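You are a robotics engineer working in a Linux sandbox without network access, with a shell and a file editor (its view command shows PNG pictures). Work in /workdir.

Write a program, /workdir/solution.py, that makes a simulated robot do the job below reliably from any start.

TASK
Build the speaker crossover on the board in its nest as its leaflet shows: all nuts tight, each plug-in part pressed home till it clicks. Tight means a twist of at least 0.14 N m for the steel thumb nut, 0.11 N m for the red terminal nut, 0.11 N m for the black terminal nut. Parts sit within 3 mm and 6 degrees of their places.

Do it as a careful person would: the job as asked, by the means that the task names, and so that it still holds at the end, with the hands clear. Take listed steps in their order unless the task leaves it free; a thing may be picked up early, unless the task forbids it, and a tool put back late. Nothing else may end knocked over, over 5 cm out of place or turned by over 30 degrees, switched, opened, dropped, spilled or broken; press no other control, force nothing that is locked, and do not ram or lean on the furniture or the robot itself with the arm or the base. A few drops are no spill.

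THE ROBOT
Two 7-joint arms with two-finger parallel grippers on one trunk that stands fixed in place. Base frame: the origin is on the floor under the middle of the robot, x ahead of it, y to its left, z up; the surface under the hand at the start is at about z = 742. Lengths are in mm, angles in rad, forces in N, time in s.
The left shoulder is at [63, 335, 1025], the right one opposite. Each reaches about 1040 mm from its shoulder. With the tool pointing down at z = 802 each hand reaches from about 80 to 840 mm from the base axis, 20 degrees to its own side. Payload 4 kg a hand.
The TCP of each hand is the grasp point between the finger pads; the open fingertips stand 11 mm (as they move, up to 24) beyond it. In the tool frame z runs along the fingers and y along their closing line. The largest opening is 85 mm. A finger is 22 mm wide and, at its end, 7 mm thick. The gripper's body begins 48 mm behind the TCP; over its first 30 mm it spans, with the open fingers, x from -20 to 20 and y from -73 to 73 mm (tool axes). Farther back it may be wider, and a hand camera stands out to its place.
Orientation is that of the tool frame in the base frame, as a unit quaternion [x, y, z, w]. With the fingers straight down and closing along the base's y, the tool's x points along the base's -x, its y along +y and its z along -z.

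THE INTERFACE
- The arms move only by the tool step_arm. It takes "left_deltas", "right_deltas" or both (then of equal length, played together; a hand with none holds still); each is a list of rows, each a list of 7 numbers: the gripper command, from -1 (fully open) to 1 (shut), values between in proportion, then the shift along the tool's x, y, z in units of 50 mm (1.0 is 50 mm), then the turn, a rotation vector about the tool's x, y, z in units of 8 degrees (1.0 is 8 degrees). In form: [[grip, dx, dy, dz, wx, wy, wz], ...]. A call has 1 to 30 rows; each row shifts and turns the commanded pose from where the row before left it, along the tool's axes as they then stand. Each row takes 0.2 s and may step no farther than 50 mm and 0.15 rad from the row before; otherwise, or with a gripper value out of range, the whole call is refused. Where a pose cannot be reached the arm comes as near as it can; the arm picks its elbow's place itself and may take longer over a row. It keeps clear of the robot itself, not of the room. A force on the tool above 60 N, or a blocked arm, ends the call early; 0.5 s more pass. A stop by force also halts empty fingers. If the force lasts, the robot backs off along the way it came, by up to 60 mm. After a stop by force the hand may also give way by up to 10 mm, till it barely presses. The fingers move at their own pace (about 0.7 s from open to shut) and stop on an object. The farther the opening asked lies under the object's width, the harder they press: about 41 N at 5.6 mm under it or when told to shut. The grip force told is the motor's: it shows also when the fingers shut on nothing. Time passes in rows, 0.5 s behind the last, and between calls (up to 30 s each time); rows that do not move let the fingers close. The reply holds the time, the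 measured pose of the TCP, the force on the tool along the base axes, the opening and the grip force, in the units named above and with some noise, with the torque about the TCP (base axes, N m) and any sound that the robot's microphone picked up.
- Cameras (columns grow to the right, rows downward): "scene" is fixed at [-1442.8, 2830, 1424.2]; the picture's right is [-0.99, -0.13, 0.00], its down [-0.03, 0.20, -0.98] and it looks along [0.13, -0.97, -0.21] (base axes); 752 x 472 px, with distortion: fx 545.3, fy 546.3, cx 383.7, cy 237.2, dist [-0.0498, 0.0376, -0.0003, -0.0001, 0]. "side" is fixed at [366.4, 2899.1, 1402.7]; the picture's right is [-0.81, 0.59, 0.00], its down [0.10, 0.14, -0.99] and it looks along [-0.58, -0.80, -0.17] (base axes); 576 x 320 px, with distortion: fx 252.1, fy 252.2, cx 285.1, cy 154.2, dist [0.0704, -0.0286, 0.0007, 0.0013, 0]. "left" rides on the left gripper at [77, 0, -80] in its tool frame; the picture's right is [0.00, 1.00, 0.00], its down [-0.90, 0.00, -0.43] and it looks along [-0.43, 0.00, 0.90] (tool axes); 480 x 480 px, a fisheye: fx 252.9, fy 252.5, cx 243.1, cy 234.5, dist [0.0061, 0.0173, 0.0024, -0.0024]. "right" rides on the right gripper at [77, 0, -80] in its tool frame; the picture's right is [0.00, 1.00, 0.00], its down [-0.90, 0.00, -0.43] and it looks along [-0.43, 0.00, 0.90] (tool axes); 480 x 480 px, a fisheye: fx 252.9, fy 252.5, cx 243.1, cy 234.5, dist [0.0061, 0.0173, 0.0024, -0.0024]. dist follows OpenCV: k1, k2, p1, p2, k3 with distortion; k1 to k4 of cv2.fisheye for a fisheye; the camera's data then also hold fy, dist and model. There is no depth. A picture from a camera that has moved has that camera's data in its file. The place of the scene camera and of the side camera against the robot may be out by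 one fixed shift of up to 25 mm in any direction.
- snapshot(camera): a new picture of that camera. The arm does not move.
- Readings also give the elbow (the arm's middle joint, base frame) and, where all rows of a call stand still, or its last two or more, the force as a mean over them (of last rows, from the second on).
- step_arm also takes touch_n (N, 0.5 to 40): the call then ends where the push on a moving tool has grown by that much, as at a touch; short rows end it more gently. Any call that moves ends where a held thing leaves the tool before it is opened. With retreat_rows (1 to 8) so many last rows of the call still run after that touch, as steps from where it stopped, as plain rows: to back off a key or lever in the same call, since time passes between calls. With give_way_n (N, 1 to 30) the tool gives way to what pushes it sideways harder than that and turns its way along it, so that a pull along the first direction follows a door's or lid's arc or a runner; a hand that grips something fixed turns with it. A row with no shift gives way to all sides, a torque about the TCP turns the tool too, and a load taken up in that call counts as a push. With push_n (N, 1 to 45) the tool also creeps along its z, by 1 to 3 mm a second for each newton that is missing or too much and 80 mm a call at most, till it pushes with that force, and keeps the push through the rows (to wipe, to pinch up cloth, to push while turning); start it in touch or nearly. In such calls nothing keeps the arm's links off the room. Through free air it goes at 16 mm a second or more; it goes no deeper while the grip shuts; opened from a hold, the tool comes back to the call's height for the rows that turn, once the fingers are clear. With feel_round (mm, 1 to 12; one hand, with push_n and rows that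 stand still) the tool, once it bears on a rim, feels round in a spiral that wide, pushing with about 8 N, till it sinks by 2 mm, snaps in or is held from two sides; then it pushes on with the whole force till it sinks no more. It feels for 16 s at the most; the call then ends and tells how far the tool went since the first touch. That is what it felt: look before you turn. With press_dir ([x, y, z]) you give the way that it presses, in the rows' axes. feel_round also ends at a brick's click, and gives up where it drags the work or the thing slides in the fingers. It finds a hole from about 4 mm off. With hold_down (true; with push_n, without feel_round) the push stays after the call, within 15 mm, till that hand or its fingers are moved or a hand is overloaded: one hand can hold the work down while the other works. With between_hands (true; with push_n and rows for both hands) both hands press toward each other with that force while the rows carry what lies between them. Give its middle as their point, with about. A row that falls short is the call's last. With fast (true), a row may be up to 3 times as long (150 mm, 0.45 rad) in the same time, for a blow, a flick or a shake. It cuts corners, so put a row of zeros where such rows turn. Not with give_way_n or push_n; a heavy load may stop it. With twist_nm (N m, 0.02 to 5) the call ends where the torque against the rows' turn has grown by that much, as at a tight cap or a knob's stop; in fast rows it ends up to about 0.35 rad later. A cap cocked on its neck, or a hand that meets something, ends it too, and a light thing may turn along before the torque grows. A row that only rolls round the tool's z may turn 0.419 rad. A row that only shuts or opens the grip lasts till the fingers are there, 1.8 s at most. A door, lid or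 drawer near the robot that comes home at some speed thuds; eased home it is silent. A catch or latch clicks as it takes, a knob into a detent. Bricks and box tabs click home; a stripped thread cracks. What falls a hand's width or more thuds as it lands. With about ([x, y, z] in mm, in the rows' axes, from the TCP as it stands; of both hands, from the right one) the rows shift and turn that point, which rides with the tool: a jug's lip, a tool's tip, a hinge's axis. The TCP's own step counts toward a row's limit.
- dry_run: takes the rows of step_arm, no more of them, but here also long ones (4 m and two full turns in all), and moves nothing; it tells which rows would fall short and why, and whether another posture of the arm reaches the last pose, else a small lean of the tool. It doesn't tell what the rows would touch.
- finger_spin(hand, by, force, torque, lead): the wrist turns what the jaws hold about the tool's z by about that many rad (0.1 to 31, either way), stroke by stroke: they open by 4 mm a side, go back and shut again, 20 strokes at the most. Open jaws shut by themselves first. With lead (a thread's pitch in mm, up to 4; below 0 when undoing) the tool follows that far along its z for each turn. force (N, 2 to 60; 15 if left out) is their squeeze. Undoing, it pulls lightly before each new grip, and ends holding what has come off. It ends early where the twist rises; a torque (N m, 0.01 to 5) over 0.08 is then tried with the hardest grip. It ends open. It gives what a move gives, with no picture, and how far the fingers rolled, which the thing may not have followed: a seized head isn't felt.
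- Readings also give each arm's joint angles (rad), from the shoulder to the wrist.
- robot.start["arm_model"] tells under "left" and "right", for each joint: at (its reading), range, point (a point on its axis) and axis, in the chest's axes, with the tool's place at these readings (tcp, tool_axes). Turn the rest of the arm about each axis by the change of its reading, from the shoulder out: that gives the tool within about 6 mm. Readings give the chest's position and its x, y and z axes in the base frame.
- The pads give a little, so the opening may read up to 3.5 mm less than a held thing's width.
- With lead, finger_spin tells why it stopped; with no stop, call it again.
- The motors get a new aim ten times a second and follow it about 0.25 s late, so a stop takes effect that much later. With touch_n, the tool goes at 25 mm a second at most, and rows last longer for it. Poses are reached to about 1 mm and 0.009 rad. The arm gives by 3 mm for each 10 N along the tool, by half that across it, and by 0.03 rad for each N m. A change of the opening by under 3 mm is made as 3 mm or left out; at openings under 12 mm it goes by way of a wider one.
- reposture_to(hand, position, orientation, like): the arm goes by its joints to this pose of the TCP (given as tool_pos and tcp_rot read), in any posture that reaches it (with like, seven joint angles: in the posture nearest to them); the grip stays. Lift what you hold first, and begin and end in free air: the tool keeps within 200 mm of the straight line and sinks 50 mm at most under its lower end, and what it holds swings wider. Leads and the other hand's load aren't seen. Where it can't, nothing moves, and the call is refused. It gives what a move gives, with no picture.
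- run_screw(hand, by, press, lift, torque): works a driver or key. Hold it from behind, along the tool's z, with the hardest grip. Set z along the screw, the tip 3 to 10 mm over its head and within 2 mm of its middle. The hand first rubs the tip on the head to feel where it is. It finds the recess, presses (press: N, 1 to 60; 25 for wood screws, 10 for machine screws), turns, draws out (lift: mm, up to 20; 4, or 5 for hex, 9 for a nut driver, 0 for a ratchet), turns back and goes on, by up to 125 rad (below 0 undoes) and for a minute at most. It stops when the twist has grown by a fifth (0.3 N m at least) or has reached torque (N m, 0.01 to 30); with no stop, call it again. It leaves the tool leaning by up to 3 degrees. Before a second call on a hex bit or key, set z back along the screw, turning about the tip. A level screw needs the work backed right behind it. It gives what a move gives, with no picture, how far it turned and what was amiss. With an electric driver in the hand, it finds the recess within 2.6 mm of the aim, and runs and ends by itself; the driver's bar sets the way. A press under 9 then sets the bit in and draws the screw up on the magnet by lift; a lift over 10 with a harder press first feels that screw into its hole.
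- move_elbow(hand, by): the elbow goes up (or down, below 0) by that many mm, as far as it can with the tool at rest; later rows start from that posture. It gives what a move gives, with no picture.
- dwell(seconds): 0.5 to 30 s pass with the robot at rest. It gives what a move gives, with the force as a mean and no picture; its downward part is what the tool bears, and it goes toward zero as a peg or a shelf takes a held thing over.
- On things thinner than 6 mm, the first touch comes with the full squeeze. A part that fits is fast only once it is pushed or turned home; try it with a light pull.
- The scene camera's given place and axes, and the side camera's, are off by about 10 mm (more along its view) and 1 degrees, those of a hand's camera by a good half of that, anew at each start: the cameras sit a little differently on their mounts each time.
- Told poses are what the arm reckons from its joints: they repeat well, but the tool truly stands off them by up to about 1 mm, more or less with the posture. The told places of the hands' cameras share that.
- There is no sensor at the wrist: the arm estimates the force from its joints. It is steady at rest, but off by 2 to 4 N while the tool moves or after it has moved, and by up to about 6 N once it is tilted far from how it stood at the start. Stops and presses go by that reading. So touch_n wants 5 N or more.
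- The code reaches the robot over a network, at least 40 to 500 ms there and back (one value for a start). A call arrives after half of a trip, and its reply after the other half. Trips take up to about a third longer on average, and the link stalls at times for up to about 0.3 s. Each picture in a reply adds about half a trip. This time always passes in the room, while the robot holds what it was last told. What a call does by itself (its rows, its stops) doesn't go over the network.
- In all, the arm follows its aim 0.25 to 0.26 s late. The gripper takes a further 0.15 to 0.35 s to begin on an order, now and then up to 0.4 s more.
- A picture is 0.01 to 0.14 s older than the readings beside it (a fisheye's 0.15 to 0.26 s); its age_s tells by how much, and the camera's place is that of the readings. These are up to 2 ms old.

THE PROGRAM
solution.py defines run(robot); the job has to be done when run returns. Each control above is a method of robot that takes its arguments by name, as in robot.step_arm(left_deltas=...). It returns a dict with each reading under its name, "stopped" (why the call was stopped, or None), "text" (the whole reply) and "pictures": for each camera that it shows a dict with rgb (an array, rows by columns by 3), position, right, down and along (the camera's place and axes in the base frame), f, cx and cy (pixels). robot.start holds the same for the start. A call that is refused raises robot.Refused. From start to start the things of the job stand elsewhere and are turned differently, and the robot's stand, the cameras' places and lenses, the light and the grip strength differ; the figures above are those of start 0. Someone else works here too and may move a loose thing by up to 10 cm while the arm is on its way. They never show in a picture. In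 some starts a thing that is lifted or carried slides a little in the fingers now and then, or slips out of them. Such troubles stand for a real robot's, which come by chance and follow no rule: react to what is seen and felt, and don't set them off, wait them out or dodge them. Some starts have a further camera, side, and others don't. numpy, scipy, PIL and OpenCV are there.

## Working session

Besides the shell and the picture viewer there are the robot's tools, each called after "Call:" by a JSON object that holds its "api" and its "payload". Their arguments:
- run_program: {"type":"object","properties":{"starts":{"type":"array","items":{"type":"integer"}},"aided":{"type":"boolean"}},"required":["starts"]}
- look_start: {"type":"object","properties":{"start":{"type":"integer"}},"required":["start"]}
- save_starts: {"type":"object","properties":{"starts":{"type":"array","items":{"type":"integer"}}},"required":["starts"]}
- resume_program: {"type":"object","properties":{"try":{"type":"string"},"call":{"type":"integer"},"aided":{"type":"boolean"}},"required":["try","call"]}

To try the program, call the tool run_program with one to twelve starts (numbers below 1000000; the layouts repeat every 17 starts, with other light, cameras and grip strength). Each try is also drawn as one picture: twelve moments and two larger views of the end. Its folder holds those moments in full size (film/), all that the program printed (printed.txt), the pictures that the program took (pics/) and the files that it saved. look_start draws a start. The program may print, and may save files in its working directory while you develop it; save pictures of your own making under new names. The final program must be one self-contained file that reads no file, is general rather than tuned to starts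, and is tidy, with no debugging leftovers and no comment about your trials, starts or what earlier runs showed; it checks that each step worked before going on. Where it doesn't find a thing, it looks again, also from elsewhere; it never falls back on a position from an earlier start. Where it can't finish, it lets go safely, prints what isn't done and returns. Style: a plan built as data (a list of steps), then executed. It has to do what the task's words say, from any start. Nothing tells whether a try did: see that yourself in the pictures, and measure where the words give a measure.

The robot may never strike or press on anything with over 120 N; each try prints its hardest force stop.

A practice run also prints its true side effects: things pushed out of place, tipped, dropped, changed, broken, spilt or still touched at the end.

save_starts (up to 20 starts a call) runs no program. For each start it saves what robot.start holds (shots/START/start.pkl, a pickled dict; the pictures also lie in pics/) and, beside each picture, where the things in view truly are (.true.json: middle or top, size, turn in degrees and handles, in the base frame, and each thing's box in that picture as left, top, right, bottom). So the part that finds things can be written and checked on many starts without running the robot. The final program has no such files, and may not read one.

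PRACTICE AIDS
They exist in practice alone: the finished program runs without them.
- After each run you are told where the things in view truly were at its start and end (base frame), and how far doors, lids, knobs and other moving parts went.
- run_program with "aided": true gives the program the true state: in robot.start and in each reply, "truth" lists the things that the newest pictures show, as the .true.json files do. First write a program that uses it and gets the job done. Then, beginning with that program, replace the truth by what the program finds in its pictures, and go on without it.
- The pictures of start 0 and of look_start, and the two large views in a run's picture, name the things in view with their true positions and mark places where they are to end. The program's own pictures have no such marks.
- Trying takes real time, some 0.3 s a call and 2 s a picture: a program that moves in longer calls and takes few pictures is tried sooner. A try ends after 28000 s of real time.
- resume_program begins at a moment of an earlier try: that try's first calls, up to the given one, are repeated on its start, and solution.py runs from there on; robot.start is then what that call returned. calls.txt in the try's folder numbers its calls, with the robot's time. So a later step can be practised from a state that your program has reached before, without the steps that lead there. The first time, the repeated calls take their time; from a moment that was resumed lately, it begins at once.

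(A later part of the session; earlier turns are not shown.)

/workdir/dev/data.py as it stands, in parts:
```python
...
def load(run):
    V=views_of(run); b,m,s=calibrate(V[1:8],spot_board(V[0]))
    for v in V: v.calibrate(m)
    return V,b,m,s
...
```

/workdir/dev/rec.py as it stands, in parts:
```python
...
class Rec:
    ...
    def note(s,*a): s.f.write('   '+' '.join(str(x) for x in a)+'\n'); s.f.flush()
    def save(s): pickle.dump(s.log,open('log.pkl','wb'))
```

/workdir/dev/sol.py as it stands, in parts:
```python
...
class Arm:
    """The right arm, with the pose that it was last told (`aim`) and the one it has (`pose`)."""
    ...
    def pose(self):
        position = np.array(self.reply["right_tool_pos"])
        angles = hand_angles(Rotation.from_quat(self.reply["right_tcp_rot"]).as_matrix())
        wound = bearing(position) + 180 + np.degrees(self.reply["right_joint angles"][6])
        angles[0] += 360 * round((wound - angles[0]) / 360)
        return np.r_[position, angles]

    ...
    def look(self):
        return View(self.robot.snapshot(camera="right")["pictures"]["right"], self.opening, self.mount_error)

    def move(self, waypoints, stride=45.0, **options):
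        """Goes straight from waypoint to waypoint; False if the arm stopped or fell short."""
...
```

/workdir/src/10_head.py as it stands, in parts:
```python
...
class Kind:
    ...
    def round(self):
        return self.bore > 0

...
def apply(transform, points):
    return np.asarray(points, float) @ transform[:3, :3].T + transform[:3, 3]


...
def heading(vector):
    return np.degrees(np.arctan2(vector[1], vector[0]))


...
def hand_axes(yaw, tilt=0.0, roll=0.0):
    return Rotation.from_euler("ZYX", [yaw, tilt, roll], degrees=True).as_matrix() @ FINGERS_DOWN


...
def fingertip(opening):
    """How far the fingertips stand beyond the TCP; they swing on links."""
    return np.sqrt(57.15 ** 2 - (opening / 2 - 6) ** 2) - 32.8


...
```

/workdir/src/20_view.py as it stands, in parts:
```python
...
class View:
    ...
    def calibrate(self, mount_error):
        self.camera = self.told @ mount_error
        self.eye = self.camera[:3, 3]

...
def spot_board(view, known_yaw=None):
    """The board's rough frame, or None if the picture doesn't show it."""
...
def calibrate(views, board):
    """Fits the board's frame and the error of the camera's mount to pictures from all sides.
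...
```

```bash
cd /workdir && ls && cat src/10_head.py
```

```text
__pycache__
dev
pics
runs
shots
solution.py
src
start0
tmp
"""Builds the speaker crossover with the right hand, guided by that hand's camera.

Lengths are in mm, angles in degrees, forces in N. A frame is a 4 x 4 matrix.
A hand pose is [x, y, z, yaw, tilt, roll]: at yaw 0 the camera is on the robot's
side of the fingers, and a positive tilt raises the camera.
"""
import itertools
from dataclasses import dataclass

import cv2
import numpy as np
from scipy import ndimage
from scipy.optimize import least_squares
from scipy.spatial.transform import Rotation


# ------------------------------------------------------------------ the kit


@dataclass(frozen=True)
class Kind:
    """A kind of part. Its frame is at its middle, with z up when it is mounted."""

    name: str
    size: tuple
    colour: tuple
    bore: float = 0.0

    @property
    def round(self):
        return self.bore > 0

    @property
    def half(self):
        return np.array(self.size) / 2


RED_NUT = Kind("red terminal nut", (20, 20, 18), (195, 48, 40), 6.6)
BLACK_NUT = Kind("black terminal nut", (20, 20, 18), (55, 55, 58), 6.6)
THUMB_NUT = Kind("steel thumb nut", (22, 22, 14), (170, 170, 165), 6.6)
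LARGE_COIL = Kind("large coil", (56, 56, 26), (80, 80, 84), 8.0)
MEDIUM_COIL = Kind("medium coil", (44, 44, 22), (80, 80, 84), 8.0)
SMALL_COIL = Kind("small coil", (34, 34, 18), (80, 80, 84), 8.0)
DISC = Kind("clamp disc", (27, 27, 8), (240, 238, 230), 7.4)
RED_CAP = Kind("red capacitor", (40, 22, 30), (195, 48, 40))
YELLOW_CAP = Kind("yellow capacitor", (32, 18, 26), (220, 180, 35))
BLUE_CAP = Kind("blue capacitor", (25, 14, 22), (75, 140, 205))
RESISTOR = Kind("white resistor", (18, 12, 34), (230, 225, 212))
FUSE = Kind("pink fuse", (20, 10, 20), (235, 115, 158))
LOW_PLUG = Kind("green LOW plug", (24, 16, 20), (75, 165, 85))
HIGH_PLUG = Kind("orange HIGH plug", (20, 14, 20), (250, 135, 45))


@dataclass(frozen=True)
class Step:
    """One part of the leaflet: how it goes on, and where, in the board's frame."""

    action: str
    kind: Kind
    x: float
    y: float
    seat: float = 0.0      # height of the part's underside when it is home
    entry: float = 5.0     # height of the stud's tip or the socket's rim
    twist: float = 0.0     # least twist of a tight nut, N m


PLAN = [
    Step("screw", BLACK_NUT, -64, 72, seat=12, entry=22, twist=0.11),
    Step("screw", RED_NUT, -64, 108, seat=12, entry=22, twist=0.11),
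    Step("slide", LARGE_COIL, 46, 85, entry=46),
    Step("slide", MEDIUM_COIL, 46, 0, entry=42),
    Step("slide", SMALL_COIL, 46, -80, entry=38),
    Step("slide", DISC, 46, 85, seat=26, entry=46),
    Step("slide", DISC, 46, 0, seat=22, entry=42),
    Step("slide", DISC, 46, -80, seat=18, entry=38),
    Step("screw", THUMB_NUT, 46, 85, seat=34, entry=46, twist=0.14),
    Step("screw", THUMB_NUT, 46, 0, seat=30, entry=42, twist=0.14),
    Step("screw", THUMB_NUT, 46, -80, seat=26, entry=38, twist=0.14),
    Step("plug", BLUE_CAP, -16, -92),
    Step("plug", BLUE_CAP, -16, -34),
    Step("plug", YELLOW_CAP, -16, 28),
    Step("plug", RED_CAP, -16, 92),
    Step("plug", HIGH_PLUG, -64, -106),
    Step("plug", LOW_PLUG, -64, -69),
    Step("plug", FUSE, -64, -32),
    Step("plug", RESISTOR, -64, 2),
    Step("plug", RESISTOR, -64, 35),
]
SOCKETS = [step for step in PLAN if step.action == "plug"]
KINDS = list(dict.fromkeys(step.kind for step in PLAN))

# The board's frame is at the middle of its top face, with x away from the robot.
BOARD_HALF = (85, 130)
NEST_HALF = (97, 142)
BOARD_COLOUR = (215, 165, 90)
RINGS = [(46, 85, 29.6), (46, 0, 23.7), (46, -80, 18.7)]
TRACKS = [(7.9, -76, 81), (-40.15, -102, 104)]
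SOCKET_WALL, SOCKET_PLAY, SOCKET_HEIGHT, SOCKET_CHAMFER = 3.35, 0.4, 4.8, 3.0
MAT_TOP, BENCH_TOP = 742.0, 740.0
BOARD_TOP = MAT_TOP + 18


class Trouble(Exception):
    """A step did not work out."""


# ------------------------------------------------------------------ geometry


def frame(position=(0, 0, 0), axes=None):
    result = np.eye(4)
    result[:3, 3] = position
    if axes is not None:
        result[:3, :3] = axes
    return result


def turn(vector):
    return Rotation.from_rotvec(np.array(vector, float), degrees=True).as_matrix()


def nudge(six):
    """The frame of a small shift and a turn about its own origin."""
    return frame(six[:3], turn(six[3:]))


def moved(thing, six):
    """A frame shifted along, and turned in place about, its parent's axes."""
    return frame(thing[:3, 3] + six[:3], turn(six[3:]) @ thing[:3, :3])


def apply(transform, points):
    return np.asarray(points, float) @ transform[:3, :3].T + transform[:3, 3]


def inverse(transform):
    return frame(-transform[:3, 3] @ transform[:3, :3], transform[:3, :3].T)


def unit(vectors):
    return vectors / (np.linalg.norm(vectors, axis=-1, keepdims=True) + 1e-12)


def heading(vector):
    return np.degrees(np.arctan2(vector[1], vector[0]))


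def angle_between(a, b):
    return np.degrees(np.arccos(np.clip(unit(np.asarray(a, float)) @ unit(np.asarray(b, float)), -1, 1)))


def hides(eye, points, box, half):
    """For each point, whether the box stands between it and the eye."""
    local = inverse(box)
    start = apply(local, eye)
    way = apply(local, points) - start + 1e-9
    first, second = (-half - start) / way, (half - start) / way
    enter, leave = np.minimum(first, second).max(-1), np.maximum(first, second).min(-1)
    return (enter < leave) & (enter < 1) & (leave > 0)


# ------------------------------------------------------------------ the hand's shape

UP = np.array([0, 0, 1.0])
FINGERS_DOWN = np.diag([-1.0, 1, -1])
CAMERA_MOUNT = frame((77, 0, -80), [[0, -0.90283, -0.43], [1, 0, 0], [0, -0.43, 0.90283]])
FULL_OPENING = 85.0
FINGER_HALF_WIDTH = 11.0
SHOULDER = np.array([63, -335, 1025.0])
WRIST_TO_TCP = 310.0
WRIST_REACH = (290, 722)


def hand_axes(yaw, tilt=0.0, roll=0.0):
    return Rotation.from_euler("ZYX", [yaw, tilt, roll], degrees=True).as_matrix() @ FINGERS_DOWN


def hand_frame(pose):
    return frame(pose[:3], hand_axes(*pose[3:]))


def hand_angles(axes):
    return Rotation.from_matrix(axes @ FINGERS_DOWN).as_euler("ZYX", degrees=True)


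def fingertip(opening):
    """How far the fingertips stand beyond the TCP; they swing on links."""
    return np.sqrt(57.15 ** 2 - (opening / 2 - 6) ** 2) - 32.8


def finger_boxes(opening):
    """The pads, their backs and the links, as (low corner, high corner) in the tool's frame."""
    gap, tip = opening / 2, fingertip(opening)
    boxes = []
    for low, high in (((-11, gap, tip - 38), (11, gap + 7.5, tip)),
                      ((-8, gap + 7, tip - 40), (8, gap + 14.5, tip - 6))):
        boxes += [(low, high), ((low[0], -high[1], low[2]), (high[0], -low[1], high[2]))]
    boxes += [((-20, -gap - 19, -100), (20, gap + 19, tip - 37)),
              ((-14, -gap - 33, -100), (14, gap + 33, tip - 44))]
    return [(np.array(low, float), np.array(high, float)) for low, high in boxes]
```

```bash
cd /workdir && cat src/20_view.py src/50_arm.py && cat dev/build.sh dev/x_survey.py dev/rec.py dev/data.py
```

```text
# ------------------------------------------------------------------ pictures


class View:
    """One picture of the hand's fisheye camera."""

    def __init__(self, picture, opening, mount_error):
        left, _, right = np.linalg.svd(np.array([picture["right"], picture["down"], picture["along"]]).T)
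        self.told = frame(picture["position"], left @ right)
        self.tool = self.told @ inverse(CAMERA_MOUNT)
        self.rgb = np.asarray(picture["rgb"], np.float32)
        self.focal = np.array([picture["f"], picture["fy"]])
        self.centre = np.array([picture["cx"], picture["cy"]])
        self.lens = np.r_[picture["dist"][::-1], 1]
        self.opening = opening
        self.calibrate(mount_error)

    def calibrate(self, mount_error):
        self.camera = self.told @ mount_error
        self.eye = self.camera[:3, 3]

    def pixels(self, seen):
        """The pixels of points given in the camera's frame."""
        aside = np.hypot(seen[..., 0], seen[..., 1]) + 1e-9
        angle = np.arctan2(aside, seen[..., 2])
        scale = angle * np.polyval(self.lens, angle * angle) / aside
        return seen[..., :2] * scale[..., None] * self.focal + self.centre

    def project(self, points):
        return self.pixels(apply(inverse(self.camera), points))

    def shows(self, points, solids=(), margin=1.0):
        """Which points lie in the picture and are not behind the fingers or other solids."""
        pixels = self.project(points)
        size = np.array(self.rgb.shape[1::-1])
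        clear = ((pixels > 5) & (pixels < size - 6)).all(-1)
        clear &= np.linalg.norm(pixels - self.centre, axis=-1) < 0.555 * size[0]
        fingers = [(self.tool @ frame((low + high) / 2), (high - low) / 2 + margin)
                   for low, high in finger_boxes(self.opening)]
        for box, half in [*fingers, *solids]:
            clear &= ~hides(self.eye, points, box, half)
        return clear

    def sample(self, pixels, image=None):
        grid = pixels.reshape(-1, pixels.shape[-2], 2).astype(np.float32)
        values = cv2.remap(self.rgb if image is None else image, grid[..., 0], grid[..., 1], cv2.INTER_LINEAR)
        return values.reshape(*pixels.shape[:-1], -1)

    def colours(self, points):
        return self.sample(self.project(points))


def plane_grid(low, high, step, z):
    """Points on a level plane; rows run along x and columns along y."""
    xs, ys = np.arange(low[0], high[0], step), np.arange(low[1], high[1], step)
    return np.stack(np.meshgrid(xs, ys, [float(z)], indexing="ij"), -1)[:, :, 0]


# ------------------------------------------------------------------ fitting outlines to pictures

ANY_EDGE, DARK_TO_BRIGHT, WHITE_LINE, DARK_LINE = range(4)


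@dataclass
class Outline:
    """Points on a model's visible edges, each with the edge's direction and look."""

    points: np.ndarray
    along: np.ndarray
    style: np.ndarray

    @staticmethod
    def join(pieces):
        return Outline(np.vstack([points for points, _, _ in pieces]),
                       np.vstack([np.broadcast_to(along, points.shape) for points, along, _ in pieces]),
                       np.concatenate([np.full(len(points), style) for points, _, style in pieces]))

    def only(self, chosen):
        return Outline(self.points[chosen], self.along[chosen], self.style[chosen])


def circle(middle, radius, count):
    """Points on a level circle, their outward directions and their tangents."""
    angles = (np.arange(count) + 0.5) * 2 * np.pi / count
    outward = np.stack([np.cos(angles), np.sin(angles), 0 * angles], 1)
    return np.array(middle, float) + radius * outward, outward, np.cross(UP, outward)


def match_edges(view, outline, seen, reach):
    """Looks across each model edge for the real one, up to `reach` pixels off."""
    pixels = view.pixels(apply(seen, outline.points))
    along = unit(view.pixels(apply(seen, outline.points + 0.1 * outline.along)) - pixels)
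    across = along[:, ::-1] * (-1, 1)
    offsets = np.arange(-reach - 6, reach + 6.1, 0.25)
    line = pixels[:, None] + offsets[:, None] * across[:, None]
    profile = np.mean([view.sample(line + shift * along[:, None]) for shift in (-1, 0, 1)], 0)
    profile = 16 * np.sqrt(profile + 4)

    def slope(values, width, order):
        return ndimage.gaussian_filter1d(values, 4 * width, axis=1, order=order) * (4 * width) ** order

    responses = [np.linalg.norm(slope(profile, 0.6, 1), axis=2), slope(profile.max(2), 0.7, 1),
                 -slope(profile[..., 2], 1, 2), 2 * slope(profile[..., 1], 1.8, 2)]
    response = np.choose(outline.style[:, None], responses)
    peak = np.zeros_like(response, bool)
    peak[:, 1:-1] = (response[:, 1:-1] >= response[:, :-2]) & (response[:, 1:-1] > response[:, 2:])
    merit = response * peak * (abs(offsets) <= reach) * (1 - 0.5 * (offsets / reach) ** 2)
    rows, best = np.arange(len(pixels)), np.clip(merit.argmax(1), 1, len(offsets) - 2)
    before, at, after = (response[rows, best + shift] for shift in (-1, 0, 1))
    found = merit[rows, best] > 2.5
    offset = offsets[best] + 0.125 * (before - after) / np.minimum(before - 2 * at + after, -1e-6)
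    return outline.points[found], (pixels + offset[:, None] * across)[found], across[found]


def fit_outlines(views, outlines, seen, spread, reaches):
    """Finds the parameters for which `seen(view, parameters)` lays each outline on its picture.

    `spread` tells how far each parameter is expected to lie from zero. Returns the
    parameters and the share of the outlines' points that came to lie on an edge.
    """
    spread = np.asarray(spread, float)
    free = spread > 0
    parameters = np.zeros(len(spread))
    pairs = [(view, outline) for view, outline in zip(views, outlines) if len(outline.points) >= 4]
    if not pairs:
        return parameters, 0.0

    def misfit(values, matches):
        parameters[free] = values
        gaps = [((view.pixels(apply(seen(view, parameters), points)) - pixels) * across).sum(1)
                for (view, _), (points, pixels, across) in zip(pairs, matches)]
        return np.concatenate([*gaps, 0.5 * values / spread[free]])

    for reach in reaches:
        matches = [match_edges(view, outline, seen(view, parameters), reach) for view, outline in pairs]
        solution = least_squares(misfit, parameters[free], args=(matches,), loss="cauchy",
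                                 f_scale=0.2 * reach, max_nfev=12)
        gaps = misfit(solution.x, matches)[:-free.sum()]
    return parameters, (abs(gaps) < 0.8).sum() / sum(len(outline.points) for _, outline in pairs)


# ------------------------------------------------------------------ seeing the board


def board_outline(view, board, solids=(), filled=(), margin=1.0):
    """The white rings, the copper tracks and the black socket frames."""
    eye = apply(inverse(board), view.eye)
    pieces = []
    for x, y, radius in RINGS:
        points, _, along = circle((x, y, 0), radius, 36)
        pieces.append((points, along, WHITE_LINE))
    for x, first, last in TRACKS:
        pieces.append((np.linspace((x, first, 0), (x, last, 0), 30), (0, 1, 0), DARK_LINE))
    for socket, outward in itertools.product(SOCKETS, np.array([(1, 0, 0), (0, 1, 0), (-1, 0, 0), (0, -1, 0)])):
        along = np.cross(UP, outward)
        half = socket.kind.half[[1, 0, 2]]
        side = (socket.x, socket.y, 0) + outward * half + np.linspace(-0.65, 0.65, 5)[:, None] * along * half
        beyond = (eye - side[2]) @ outward
        pieces.append((side + outward * SOCKET_WALL + UP * SOCKET_HEIGHT * (beyond < SOCKET_WALL), along, DARK_TO_BRIGHT))
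        if socket not in filled:
            pieces.append((side + outward * SOCKET_PLAY + UP * SOCKET_CHAMFER * (beyond > 0), -along, DARK_TO_BRIGHT))
    outline = Outline.join(pieces)
    return outline.only(view.shows(apply(board, outline.points), solids, margin))


def board_pattern(step):
    """A rough picture of the empty board from above."""
    grid = plane_grid(-np.array(BOARD_HALF), BOARD_HALF, step, 0)
    pattern = np.full(grid.shape, BOARD_COLOUR, np.float32)
    for socket in SOCKETS:
        outside = (abs(grid[..., :2] - (socket.x, socket.y)) - socket.kind.half[[1, 0]]).max(-1)
        pattern[outside < SOCKET_WALL] = 30
        pattern[outside < 0] = socket.kind.colour
    return pattern


def fine_detail(image):
    return cv2.GaussianBlur(image, (0, 0), 1) - cv2.GaussianBlur(image, (0, 0), 7)


def spot_board(view, known_yaw=None):
    """The board's rough frame, or None if the picture doesn't show it."""
    step = 2.0
    pattern = fine_detail(board_pattern(step))
    grid = plane_grid((-400, -450), (400, 450), step, 0)
    best, best_score = None, 0.45
    for yaw in range(-21, 22, 3) if known_yaw is None else [known_yaw]:
        plane = frame((*view.tool[:2, 3], BOARD_TOP), turn((0, 0, yaw)))
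        scores = cv2.matchTemplate(fine_detail(view.colours(apply(plane, grid))), pattern, cv2.TM_CCOEFF_NORMED)
        _, score, _, (column, row) = cv2.minMaxLoc(scores)
        if score > best_score:
            best, best_score = plane @ frame(grid[row, column] + (*BOARD_HALF, 0)), score
    return best


def calibrate(views, board):
    """Fits the board's frame and the error of the camera's mount to pictures from all sides.

    Returns both, and the share of the board's edges that the pictures bear out.
    """
    mount_error, support = np.eye(4), 0.0
    spread = np.array([6, 6, 6, 0.7, 0.7, 0.7, 12, 12, 3, 0, 0, 3])
    spotted = [(view, rough) for view in views if (rough := spot_board(view, heading(board[:, 0]))) is not None]
    if len(spotted) < 4:
        return board, mount_error, support

    def seen(view, change):
        return inverse(view.told @ mount_error @ nudge(change[:6])) @ moved(board, change[6:])

    def misfit(scaled):
        middle = (-40, 0, 0)
        gaps = [view.pixels(apply(seen(view, scaled * spread), middle)) - view.project(apply(rough, middle))
                for view, rough in spotted]
        return np.concatenate([*gaps, scaled])

    change = least_squares(misfit, np.zeros(12), loss="soft_l1", f_scale=2).x * spread
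    for reaches in ((6, 4, 3), (3, 2, 2), ()):
        mount_error, board = mount_error @ nudge(change[:6]), moved(board, change[6:])
        for view in views:
            view.calibrate(mount_error)
        if reaches:
            outlines = [board_outline(view, board, margin=3) for view in views]
            change, support = fit_outlines(views, outlines, seen, spread, reaches)
    return board, mount_error, support


# ------------------------------------------------------------------ moving the arm


def between(start, end, stride, swing=7.5):
    """Evenly spaced poses from just after `start` to `end`."""
    change = np.subtract(end, start)
    count = max(1, int(np.ceil(max(np.linalg.norm(change[:3]) / stride, abs(change[3:]).sum() / swing) - 1e-6)))
    return [start + change * (index + 1) / count for index in range(count)]


def rows_along(start, poses, grip):
    """The step_arm rows that lead from `start` through the poses."""
    frames = [hand_frame(pose) for pose in [start, *poses]]
    rows = []
    for before, after in zip(frames, frames[1:]):
        change = inverse(before) @ after
        spin = Rotation.from_matrix(change[:3, :3]).as_rotvec(degrees=True)
        rows.append([float(value) for value in (grip, *change[:3, 3] / 50, *spin / 8)])
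    return rows


def bearing(position):
    """The direction of a place from the shoulder."""
    return heading(np.asarray(position)[:3] - SHOULDER)


class Arm:
    """The right arm, with the pose that it was last told (`aim`) and the one it has (`pose`)."""

    def __init__(self, robot):
        self.robot = robot
        self.reply = robot.start
        self.aim = self.pose
        self.grip = -1.0
        self.mount_error = np.eye(4)

    @property
    def pose(self):
        position = np.array(self.reply["right_tool_pos"])
        angles = hand_angles(Rotation.from_quat(self.reply["right_tcp_rot"]).as_matrix())
        wound = bearing(position) + 180 + np.degrees(self.reply["right_joint angles"][6])
        angles[0] += 360 * round((wound - angles[0]) / 360)
        return np.r_[position, angles]

    @property
    def opening(self):
        return self.reply["right_width"]

    def look(self):
        return View(self.robot.snapshot(camera="right")["pictures"]["right"], self.opening, self.mount_error)

    def move(self, waypoints, stride=45.0, **options):
        """Goes straight from waypoint to waypoint; False if the arm stopped or fell short."""
        poses = [self.aim]
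        for waypoint in waypoints:
            poses += between(poses[-1], np.asarray(waypoint, float), stride)
        for first in range(1, len(poses), 30):
            leg = poses[first:first + 30]
            self.reply = self.robot.step_arm(right_deltas=rows_along(self.aim, leg, self.grip), **options)
            self.aim = leg[-1]
            off = abs(self.pose - self.aim)
            if self.reply["stopped"] or off[:3].max() > 4 or off[3:].max() > 2.5:
                self.aim = self.pose
                return False
        return True


#!/bin/bash
# build.sh [extra.py]: joins src/ into dev/sol.py and solution.py (plus an experiment's tail)
cd /workdir; cat src/*.py > dev/sol.py; cat dev/sol.py $1 > solution.py; python3 -m py_compile solution.py
import sys; sys.path.insert(0,'/workdir/dev')
from rec import Rec
def look_pose(point,yaw,tilt,distance):
    return np.r_[np.asarray(point)-hand_axes(yaw,tilt)@(40,0,distance),yaw,tilt,0]
def run(robot):
    robot=Rec(robot); arm=Arm(robot)
    p=np.array(robot.start['left_tool_pos']); d=(np.array([350,300,1100])-p)*[-1,1,-1]/10/50
    robot.step_arm(left_deltas=[[-1,*map(float,d),0,0,0]]*10)
    arm.move([[560,-450,980,0,-10,0]])
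    board=spot_board(arm.look()); B=board[:3,3]
    views=[]
    for yaw,tilt in ((0,-25),(90,20),(90,-20),(180,30),(180,0),(270,20),(270,-20)):
        ok=arm.move([look_pose(B,yaw,tilt,115)]); views.append(arm.look())
        if not ok: print('short',yaw,tilt)
    board,me,sup=calibrate(views,board); arm.mount_error=me; B=board[:3,3]
    print(np.round(B,1),np.round(me[:3,3],1),round(sup,2))
    for x,y,t in ((40,270,15),(40,20,15),(10,-230,15),(-100,-250,0),(-100,20,0),(-100,290,0),(-230,260,0),(-230,0,0),(-230,-250,0)):
        ok=arm.move([[B[0]+x,B[1]+y,B[2]+180,180,t,0]]); arm.look()
        if not ok: print('short',x,y)
    robot.save()
import pickle, time
class Rec:
    "records every call and reply of the robot"
    def __init__(s,robot):
        s.robot=robot; s.start=robot.start; s.Refused=robot.Refused; s.log=[('start',{},{k:v for k,v in robot.start.items() if k!='pictures'})]; s.f=open('trace.txt','w')
    def __getattr__(s,name):
        def call(**kw):
            r=getattr(s.robot,name)(**kw); s.log.append((name,kw,r)); n=len(s.log)-1
            k={a:(len(b) if a.endswith('deltas') else b) for a,b in kw.items()}
            rd=' '.join(f"{a[6:9]}={r[a]}" for a in ('right_tool_pos','right_contact_force','right_width','right_grip_force') if a in r)
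            ex={a:b for a,b in r.items() if not a.startswith(('left_','right_','chest','right joints allow','left joints allow','stopped in')) and a not in('text','truth','pictures','time','stopped','taken')}
            if name!='snapshot': s.f.write(f"#{n} t{r.get('time','')} {name} {k} {rd} {(r['stopped'] or '')[:110]} {ex or ''}\n")
            else: s.f.write(f"#{n} snapshot\n")
            s.f.flush(); return r
        return call
    def note(s,*a): s.f.write('   '+' '.join(str(x) for x in a)+'\n'); s.f.flush()
    def save(s): pickle.dump(s.log,open('log.pkl','wb'))
import sys;sys.path.insert(0,'/workdir/dev')
from sol import *; import sol, pickle,time,glob,json
from sheet import sheet
np.set_printoptions(precision=2,suppress=True,linewidth=170)
def views_of(run,me=np.eye(4)):
    V=[];w=85
    for n,(name,kw,r) in enumerate(pickle.load(open(f'/workdir/runs/{run}/log.pkl','rb'))):
        w=r.get('right_width',w)
        if name=='snapshot': v=View(r['pictures']['right'],w,me); v.n=n; V.append(v)
    return V
def load(run):
    V=views_of(run); b,m,s=calibrate(V[1:8],spot_board(V[0]))
    for v in V: v.calibrate(m)
    return V,b,m,s
def truth(i):
    seen={}
    for f in glob.glob(f'/workdir/shots/{i%17}/pics/*.true.json'):
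        for t in json.load(open(f))['things']: seen[(t['name'],tuple(t['centre']))]=t
    return list(seen.values())
def u8(a): return np.clip(a,0,255).astype(np.uint8)
```

```bash
cd /workdir && ls runs shots/0 shots/0/pics tmp | head -120; cat dev/sheet.py; python3 -c "
import json
d=json.load(open('shots/0/pics/'+[f for f in __import__('os').listdir('shots/0/pics') if f.endswith('right.true.json')][0]))
print(d.keys())
for t in d['things']: print(t)
"
```

```text
runs:
002_start1
003_start0
004_start0
005_start0
006_start0
006_start1
006_start10
006_start11
006_start2
006_start3
006_start4
006_start5
006_start6
006_start7
006_start8
006_start9

shots/0:
pics
start.pkl

shots/0/pics:
000_left.json
000_left.png
000_left.true.json
000_right.json
000_right.png
000_right.true.json
000_scene.json
000_scene.png
000_scene.true.json
000_side.json
000_side.png
000_side.true.json

tmp:
D.pkl
G.pkl
a.png
b.png
v.py
import sys,pickle,cv2,numpy as np
def sheet(ims,cols,s=1,out='/workdir/tmp/a.png'):
    ims=[cv2.resize(i,None,fx=s,fy=s,interpolation=cv2.INTER_CUBIC if s>=1 else cv2.INTER_AREA) for i in ims]
    H=max(i.shape[0] for i in ims);W=max(i.shape[1] for i in ims)
    ims=[np.pad(i,((0,H-i.shape[0]),(0,W-i.shape[1]),(0,0))) for i in ims]
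    while len(ims)%cols: ims.append(np.zeros_like(ims[0]))
    cv2.imwrite(out,np.vstack([np.hstack(ims[i:i+cols]) for i in range(0,len(ims),cols)])[:,:,::-1])
dict_keys(['time_s', 'things'])
{'name': 'large copper coil', 'centre': [528.0, -178.0, 755.0], 'size': [56.0, 56.0, 26.0], 'yaw': -149.0, 'tilt': 0, 'foot_top_z': [742.0, 768.0], 'box': [435, 211, 462, 241]}
{'name': 'white clamp disc', 'centre': [746.0, -265.0, 746.0], 'size': [27.0, 27.0, 8.0], 'yaw': 53.0, 'tilt': 0, 'foot_top_z': [742.0, 750.0], 'box': [382, 304, 395, 315]}
{'name': 'medium copper coil', 'centre': [373.0, -458.0, 751.0], 'size': [44.0, 44.0, 22.0], 'yaw': -56.0, 'tilt': 0, 'foot_top_z': [740.0, 762.0], 'box': [322, 114, 356, 145]}
{'name': 'white clamp disc', 'centre': [589.0, -258.0, 746.0], 'size': [27.0, 27.0, 8.0], 'yaw': -65.0, 'tilt': 0, 'foot_top_z': [742.0, 750.0], 'box': [405, 244, 418, 258]}
{'name': 'small copper coil', 'centre': [718.0, -324.0, 751.0], 'size': [34.0, 34.0, 18.0], 'yaw': -131.0, 'tilt': 0, 'foot_top_z': [742.0, 760.0], 'box': [362, 294, 380, 312]}
{'name': 'white clamp disc', 'centre': [648.0, -134.0, 746.0], 'size': [27.0, 27.0, 8.0], 'yaw': 146.0, 'tilt': 0, 'foot_top_z': [742.0, 750.0], 'box': [438, 265, 448, 278]}
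{'name': 'red terminal nut', 'centre': [405.0, -826.0, 749.0], 'size': [20.0, 20.0, 18.0], 'yaw': -164.0, 'tilt': 0, 'foot_top_z': [740.0, 758.0], 'box': [100, 146, 115, 160]}
{'name': 'black terminal nut', 'centre': [438.0, -474.0, 749.0], 'size': [20.0, 20.0, 18.0], 'yaw': 111.0, 'tilt': 0, 'foot_top_z': [740.0, 758.0], 'box': [318, 162, 333, 177]}
{'name': 'steel thumb nut', 'centre': [707.0, -484.0, 749.0], 'size': [22.0, 22.0, 14.0], 'yaw': -105.0, 'tilt': 0, 'foot_top_z': [742.0, 756.0], 'box': [297, 298, 308, 310]}
{'name': 'steel thumb nut', 'centre': [338.0, -203.0, 747.0], 'size': [22.0, 22.0, 14.0], 'yaw': 85.0, 'tilt': 0, 'foot_top_z': [740.0, 754.0], 'box': [451, 123, 466, 139]}
{'name': 'steel thumb nut', 'centre': [644.0, -211.0, 749.0], 'size': [22.0, 22.0, 14.0], 'yaw': -107.0, 'tilt': 0, 'foot_top_z': [742.0, 756.0], 'box': [416, 268, 426, 279]}
{'name': 'red capacitor', 'centre': [492.0, -769.0, 753.0], 'size': [40.0, 22.0, 30.0], 'yaw': 136.0, 'tilt': 90, 'foot_top_z': [742.0, 764.0], 'box': [129, 186, 159, 218]}
{'name': 'yellow capacitor', 'centre': [370.0, -763.0, 749.0], 'size': [32.0, 18.0, 26.0], 'yaw': -121.0, 'tilt': 90, 'foot_top_z': [740.0, 758.0], 'box': [126, 114, 156, 142]}
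{'name': 'blue capacitor', 'centre': [713.0, -568.0, 749.0], 'size': [25.0, 14.0, 22.0], 'yaw': 95.0, 'tilt': 90, 'foot_top_z': [742.0, 756.0], 'box': [254, 300, 267, 314]}
{'name': 'blue capacitor', 'centre': [641.0, -690.0, 749.0], 'size': [25.0, 14.0, 22.0], 'yaw': -133.0, 'tilt': 90, 'foot_top_z': [742.0, 756.0], 'box': [187, 268, 206, 286]}
{'name': 'white resistor', 'centre': [425.0, -293.0, 746.0], 'size': [18.0, 12.0, 34.0], 'yaw': -168.0, 'tilt': 90, 'foot_top_z': [740.0, 752.0], 'box': [407, 162, 427, 179]}
```

View /workdir/start0/pics/000_right.png

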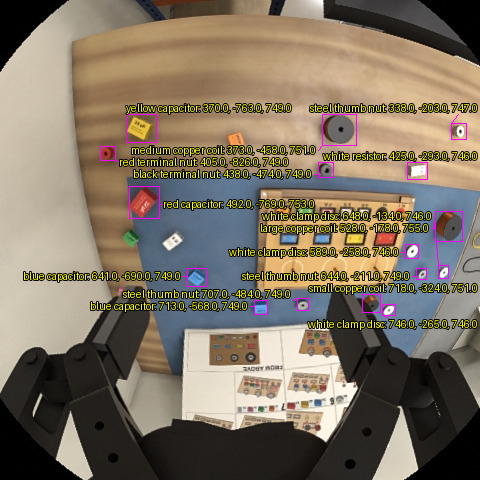

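```bash
cd /workdir && cat > dev/x_mech1.py <<'EOF'
import sys; sys.path.insert(0,'/workdir/dev')
from rec import Rec
def look_pose(point,yaw,tilt,distance):
    return np.r_[np.asarray(point)-hand_axes(yaw,tilt)@(40,0,distance),yaw,tilt,0]
def still(arm,n=2,**o): arm.reply=arm.robot.step_arm(right_deltas=[[float(arm.grip),0,0,0,0,0,0]]*n,**o)
def jaws(arm,w): arm.grip=1-w/42.5; still(arm,1)
def snap(arm,name=None):
    still(arm); v=arm.look(); r=arm.robot.log[-1][2]
    if name:
        for t in r.get('truth',[]):
            if name in t['name']: arm.robot.note(t['name'],t['centre'],t['yaw'],t['tilt'])
    return v
def run(robot):
    robot=Rec(robot); arm=Arm(robot)
    try:
        p=np.array(robot.start['left_tool_pos']); d=(np.array([350,300,1100])-p)*[-1,1,-1]/10/50
        robot.step_arm(left_deltas=[[-1,*map(float,d),0,0,0]]*10)
        arm.move([[560,-450,980,0,-10,0]])
        board=spot_board(snap(arm)); B=board[:3,3]
        views=[]
        for yaw,tilt in ((0,-25),(90,20),(90,-20),(180,30),(180,0),(270,20),(270,-20)):
            ok=arm.move([look_pose(B,yaw,tilt,115)]); views.append(snap(arm))
        board,me,sup=calibrate(views,board); arm.mount_error=me; B=board[:3,3]
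        robot.note(np.round(B,2),heading(board[:,0]),np.round(me[:3,3],1),round(sup,2))
        # black nut
        arm.move([[438,-474,880,180,0,0]]); jaws(arm,36); snap(arm,'black')
        z=746+fingertip(20)
        arm.move([[438,-474,z+10,180,0,0]]); arm.move([[438,-474,z,180,0,0]],stride=5)
        jaws(arm,0); snap(arm,'black')
        arm.move([[438,-474,880,180,0,0]],stride=20)
        P=apply(board,(-64,72,22)); zt=P[2]+6+fingertip(20)
        arm.move([[P[0],P[1],880,90,0,0],[P[0],P[1],zt+8,90,0,0]],stride=20); snap(arm,'black')
        arm.move([[P[0],P[1],zt-12,90,0,0]],stride=1,touch_n=6); robot.note('touch at',arm.pose[2]-zt); snap(arm,'black')
        for k in range(5):
            arm.reply=robot.finger_spin(hand='right',by=9.42,force=20,torque=0.2,lead=1.0); arm.aim=arm.pose
            robot.note(arm.reply['text']); robot.note(np.round(arm.pose,1)); arm.grip=1-arm.opening/42.5
            v=arm.look()
            for t in robot.log[-1][2].get('truth',[]):
                if 'black' in t['name']: robot.note(t['name'],t['centre'],t['yaw'],t['tilt'])
    finally: robot.save()
EOF
dev/build.sh dev/x_mech1.py
```

```text
(no output)
```

Call:
{"api": "run_program", "payload": {"starts": [0], "aided": true}}

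```text
start 0: the program ran to its end; ended at 278 s after 51 calls; force stops 0; side effects: none; picture: runs/007_start0/film.png
truly, at the start (base frame, mm): large copper coil middle [528.0, -178.0, 755.0], turned -149.0 degrees; white clamp disc middle [746.0, -265.0, 746.0], turned 53.0 degrees; medium copper coil middle [373.0, -458.0, 751.0], turned -56.0 degrees; white clamp disc middle [589.0, -258.0, 746.0], turned -65.0 degrees; small copper coil middle [718.0, -324.0, 751.0], turned -131.0 degrees; white clamp disc middle [648.0, -134.0, 746.0], turned 146.0 degrees; red terminal nut middle [405.0, -826.0, 749.0], turned -164.0 degrees; black terminal nut middle [438.0, -474.0, 749.0], turned 111.0 degrees; steel thumb nut middle [707.0, -484.0, 749.0], turned -105.0 degrees; steel thumb nut middle [338.0, -203.0, 747.0], turned 85.0 degrees; steel thumb nut middle [644.0, -211.0, 749.0], turned -107.0 degrees; red capacitor middle [492.0, -769.0, 753.0], turned 136.0 degrees; yellow capacitor middle [370.0, -763.0, 749.0], turned -121.0 degrees; blue capacitor middle [713.0, -568.0, 749.0], turned 95.0 degrees; blue capacitor middle [641.0, -690.0, 749.0], turned -133.0 degrees; white resistor middle [425.0, -293.0, 746.0], turned -168.0 degrees
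truly, at the end (base frame, mm): large copper coil middle [528.0, -178.0, 755.0], turned -149.0 degrees; white clamp disc middle [746.0, -265.0, 746.0], turned 53.0 degrees; medium copper coil middle [373.0, -458.0, 751.0], turned -56.0 degrees; white clamp disc middle [589.0, -258.0, 746.0], turned -65.0 degrees; small copper coil middle [718.0, -324.0, 751.0], turned -131.0 degrees; white clamp disc middle [648.0, -134.0, 746.0], turned 146.0 degrees; black terminal nut middle [506.0, -363.0, 781.0], turned 23.0 degrees; steel thumb nut middle [707.0, -484.0, 749.0], turned -105.0 degrees; steel thumb nut middle [338.0, -203.0, 747.0], turned 85.0 degrees; steel thumb nut middle [644.0, -211.0, 749.0], turned -107.0 degrees; red capacitor middle [492.0, -769.0, 753.0], turned 136.0 degrees; blue capacitor middle [713.0, -568.0, 749.0], turned 95.0 degrees; blue capacitor middle [641.0, -690.0, 749.0], turned -133.0 degrees; white resistor middle [425.0, -293.0, 746.0], turned -168.0 degrees; white resistor middle [565.0, -726.0, 748.0], turned -144.0 degrees; pink fuse middle [691.0, -856.0, 745.0], turned -20.0 degrees
```

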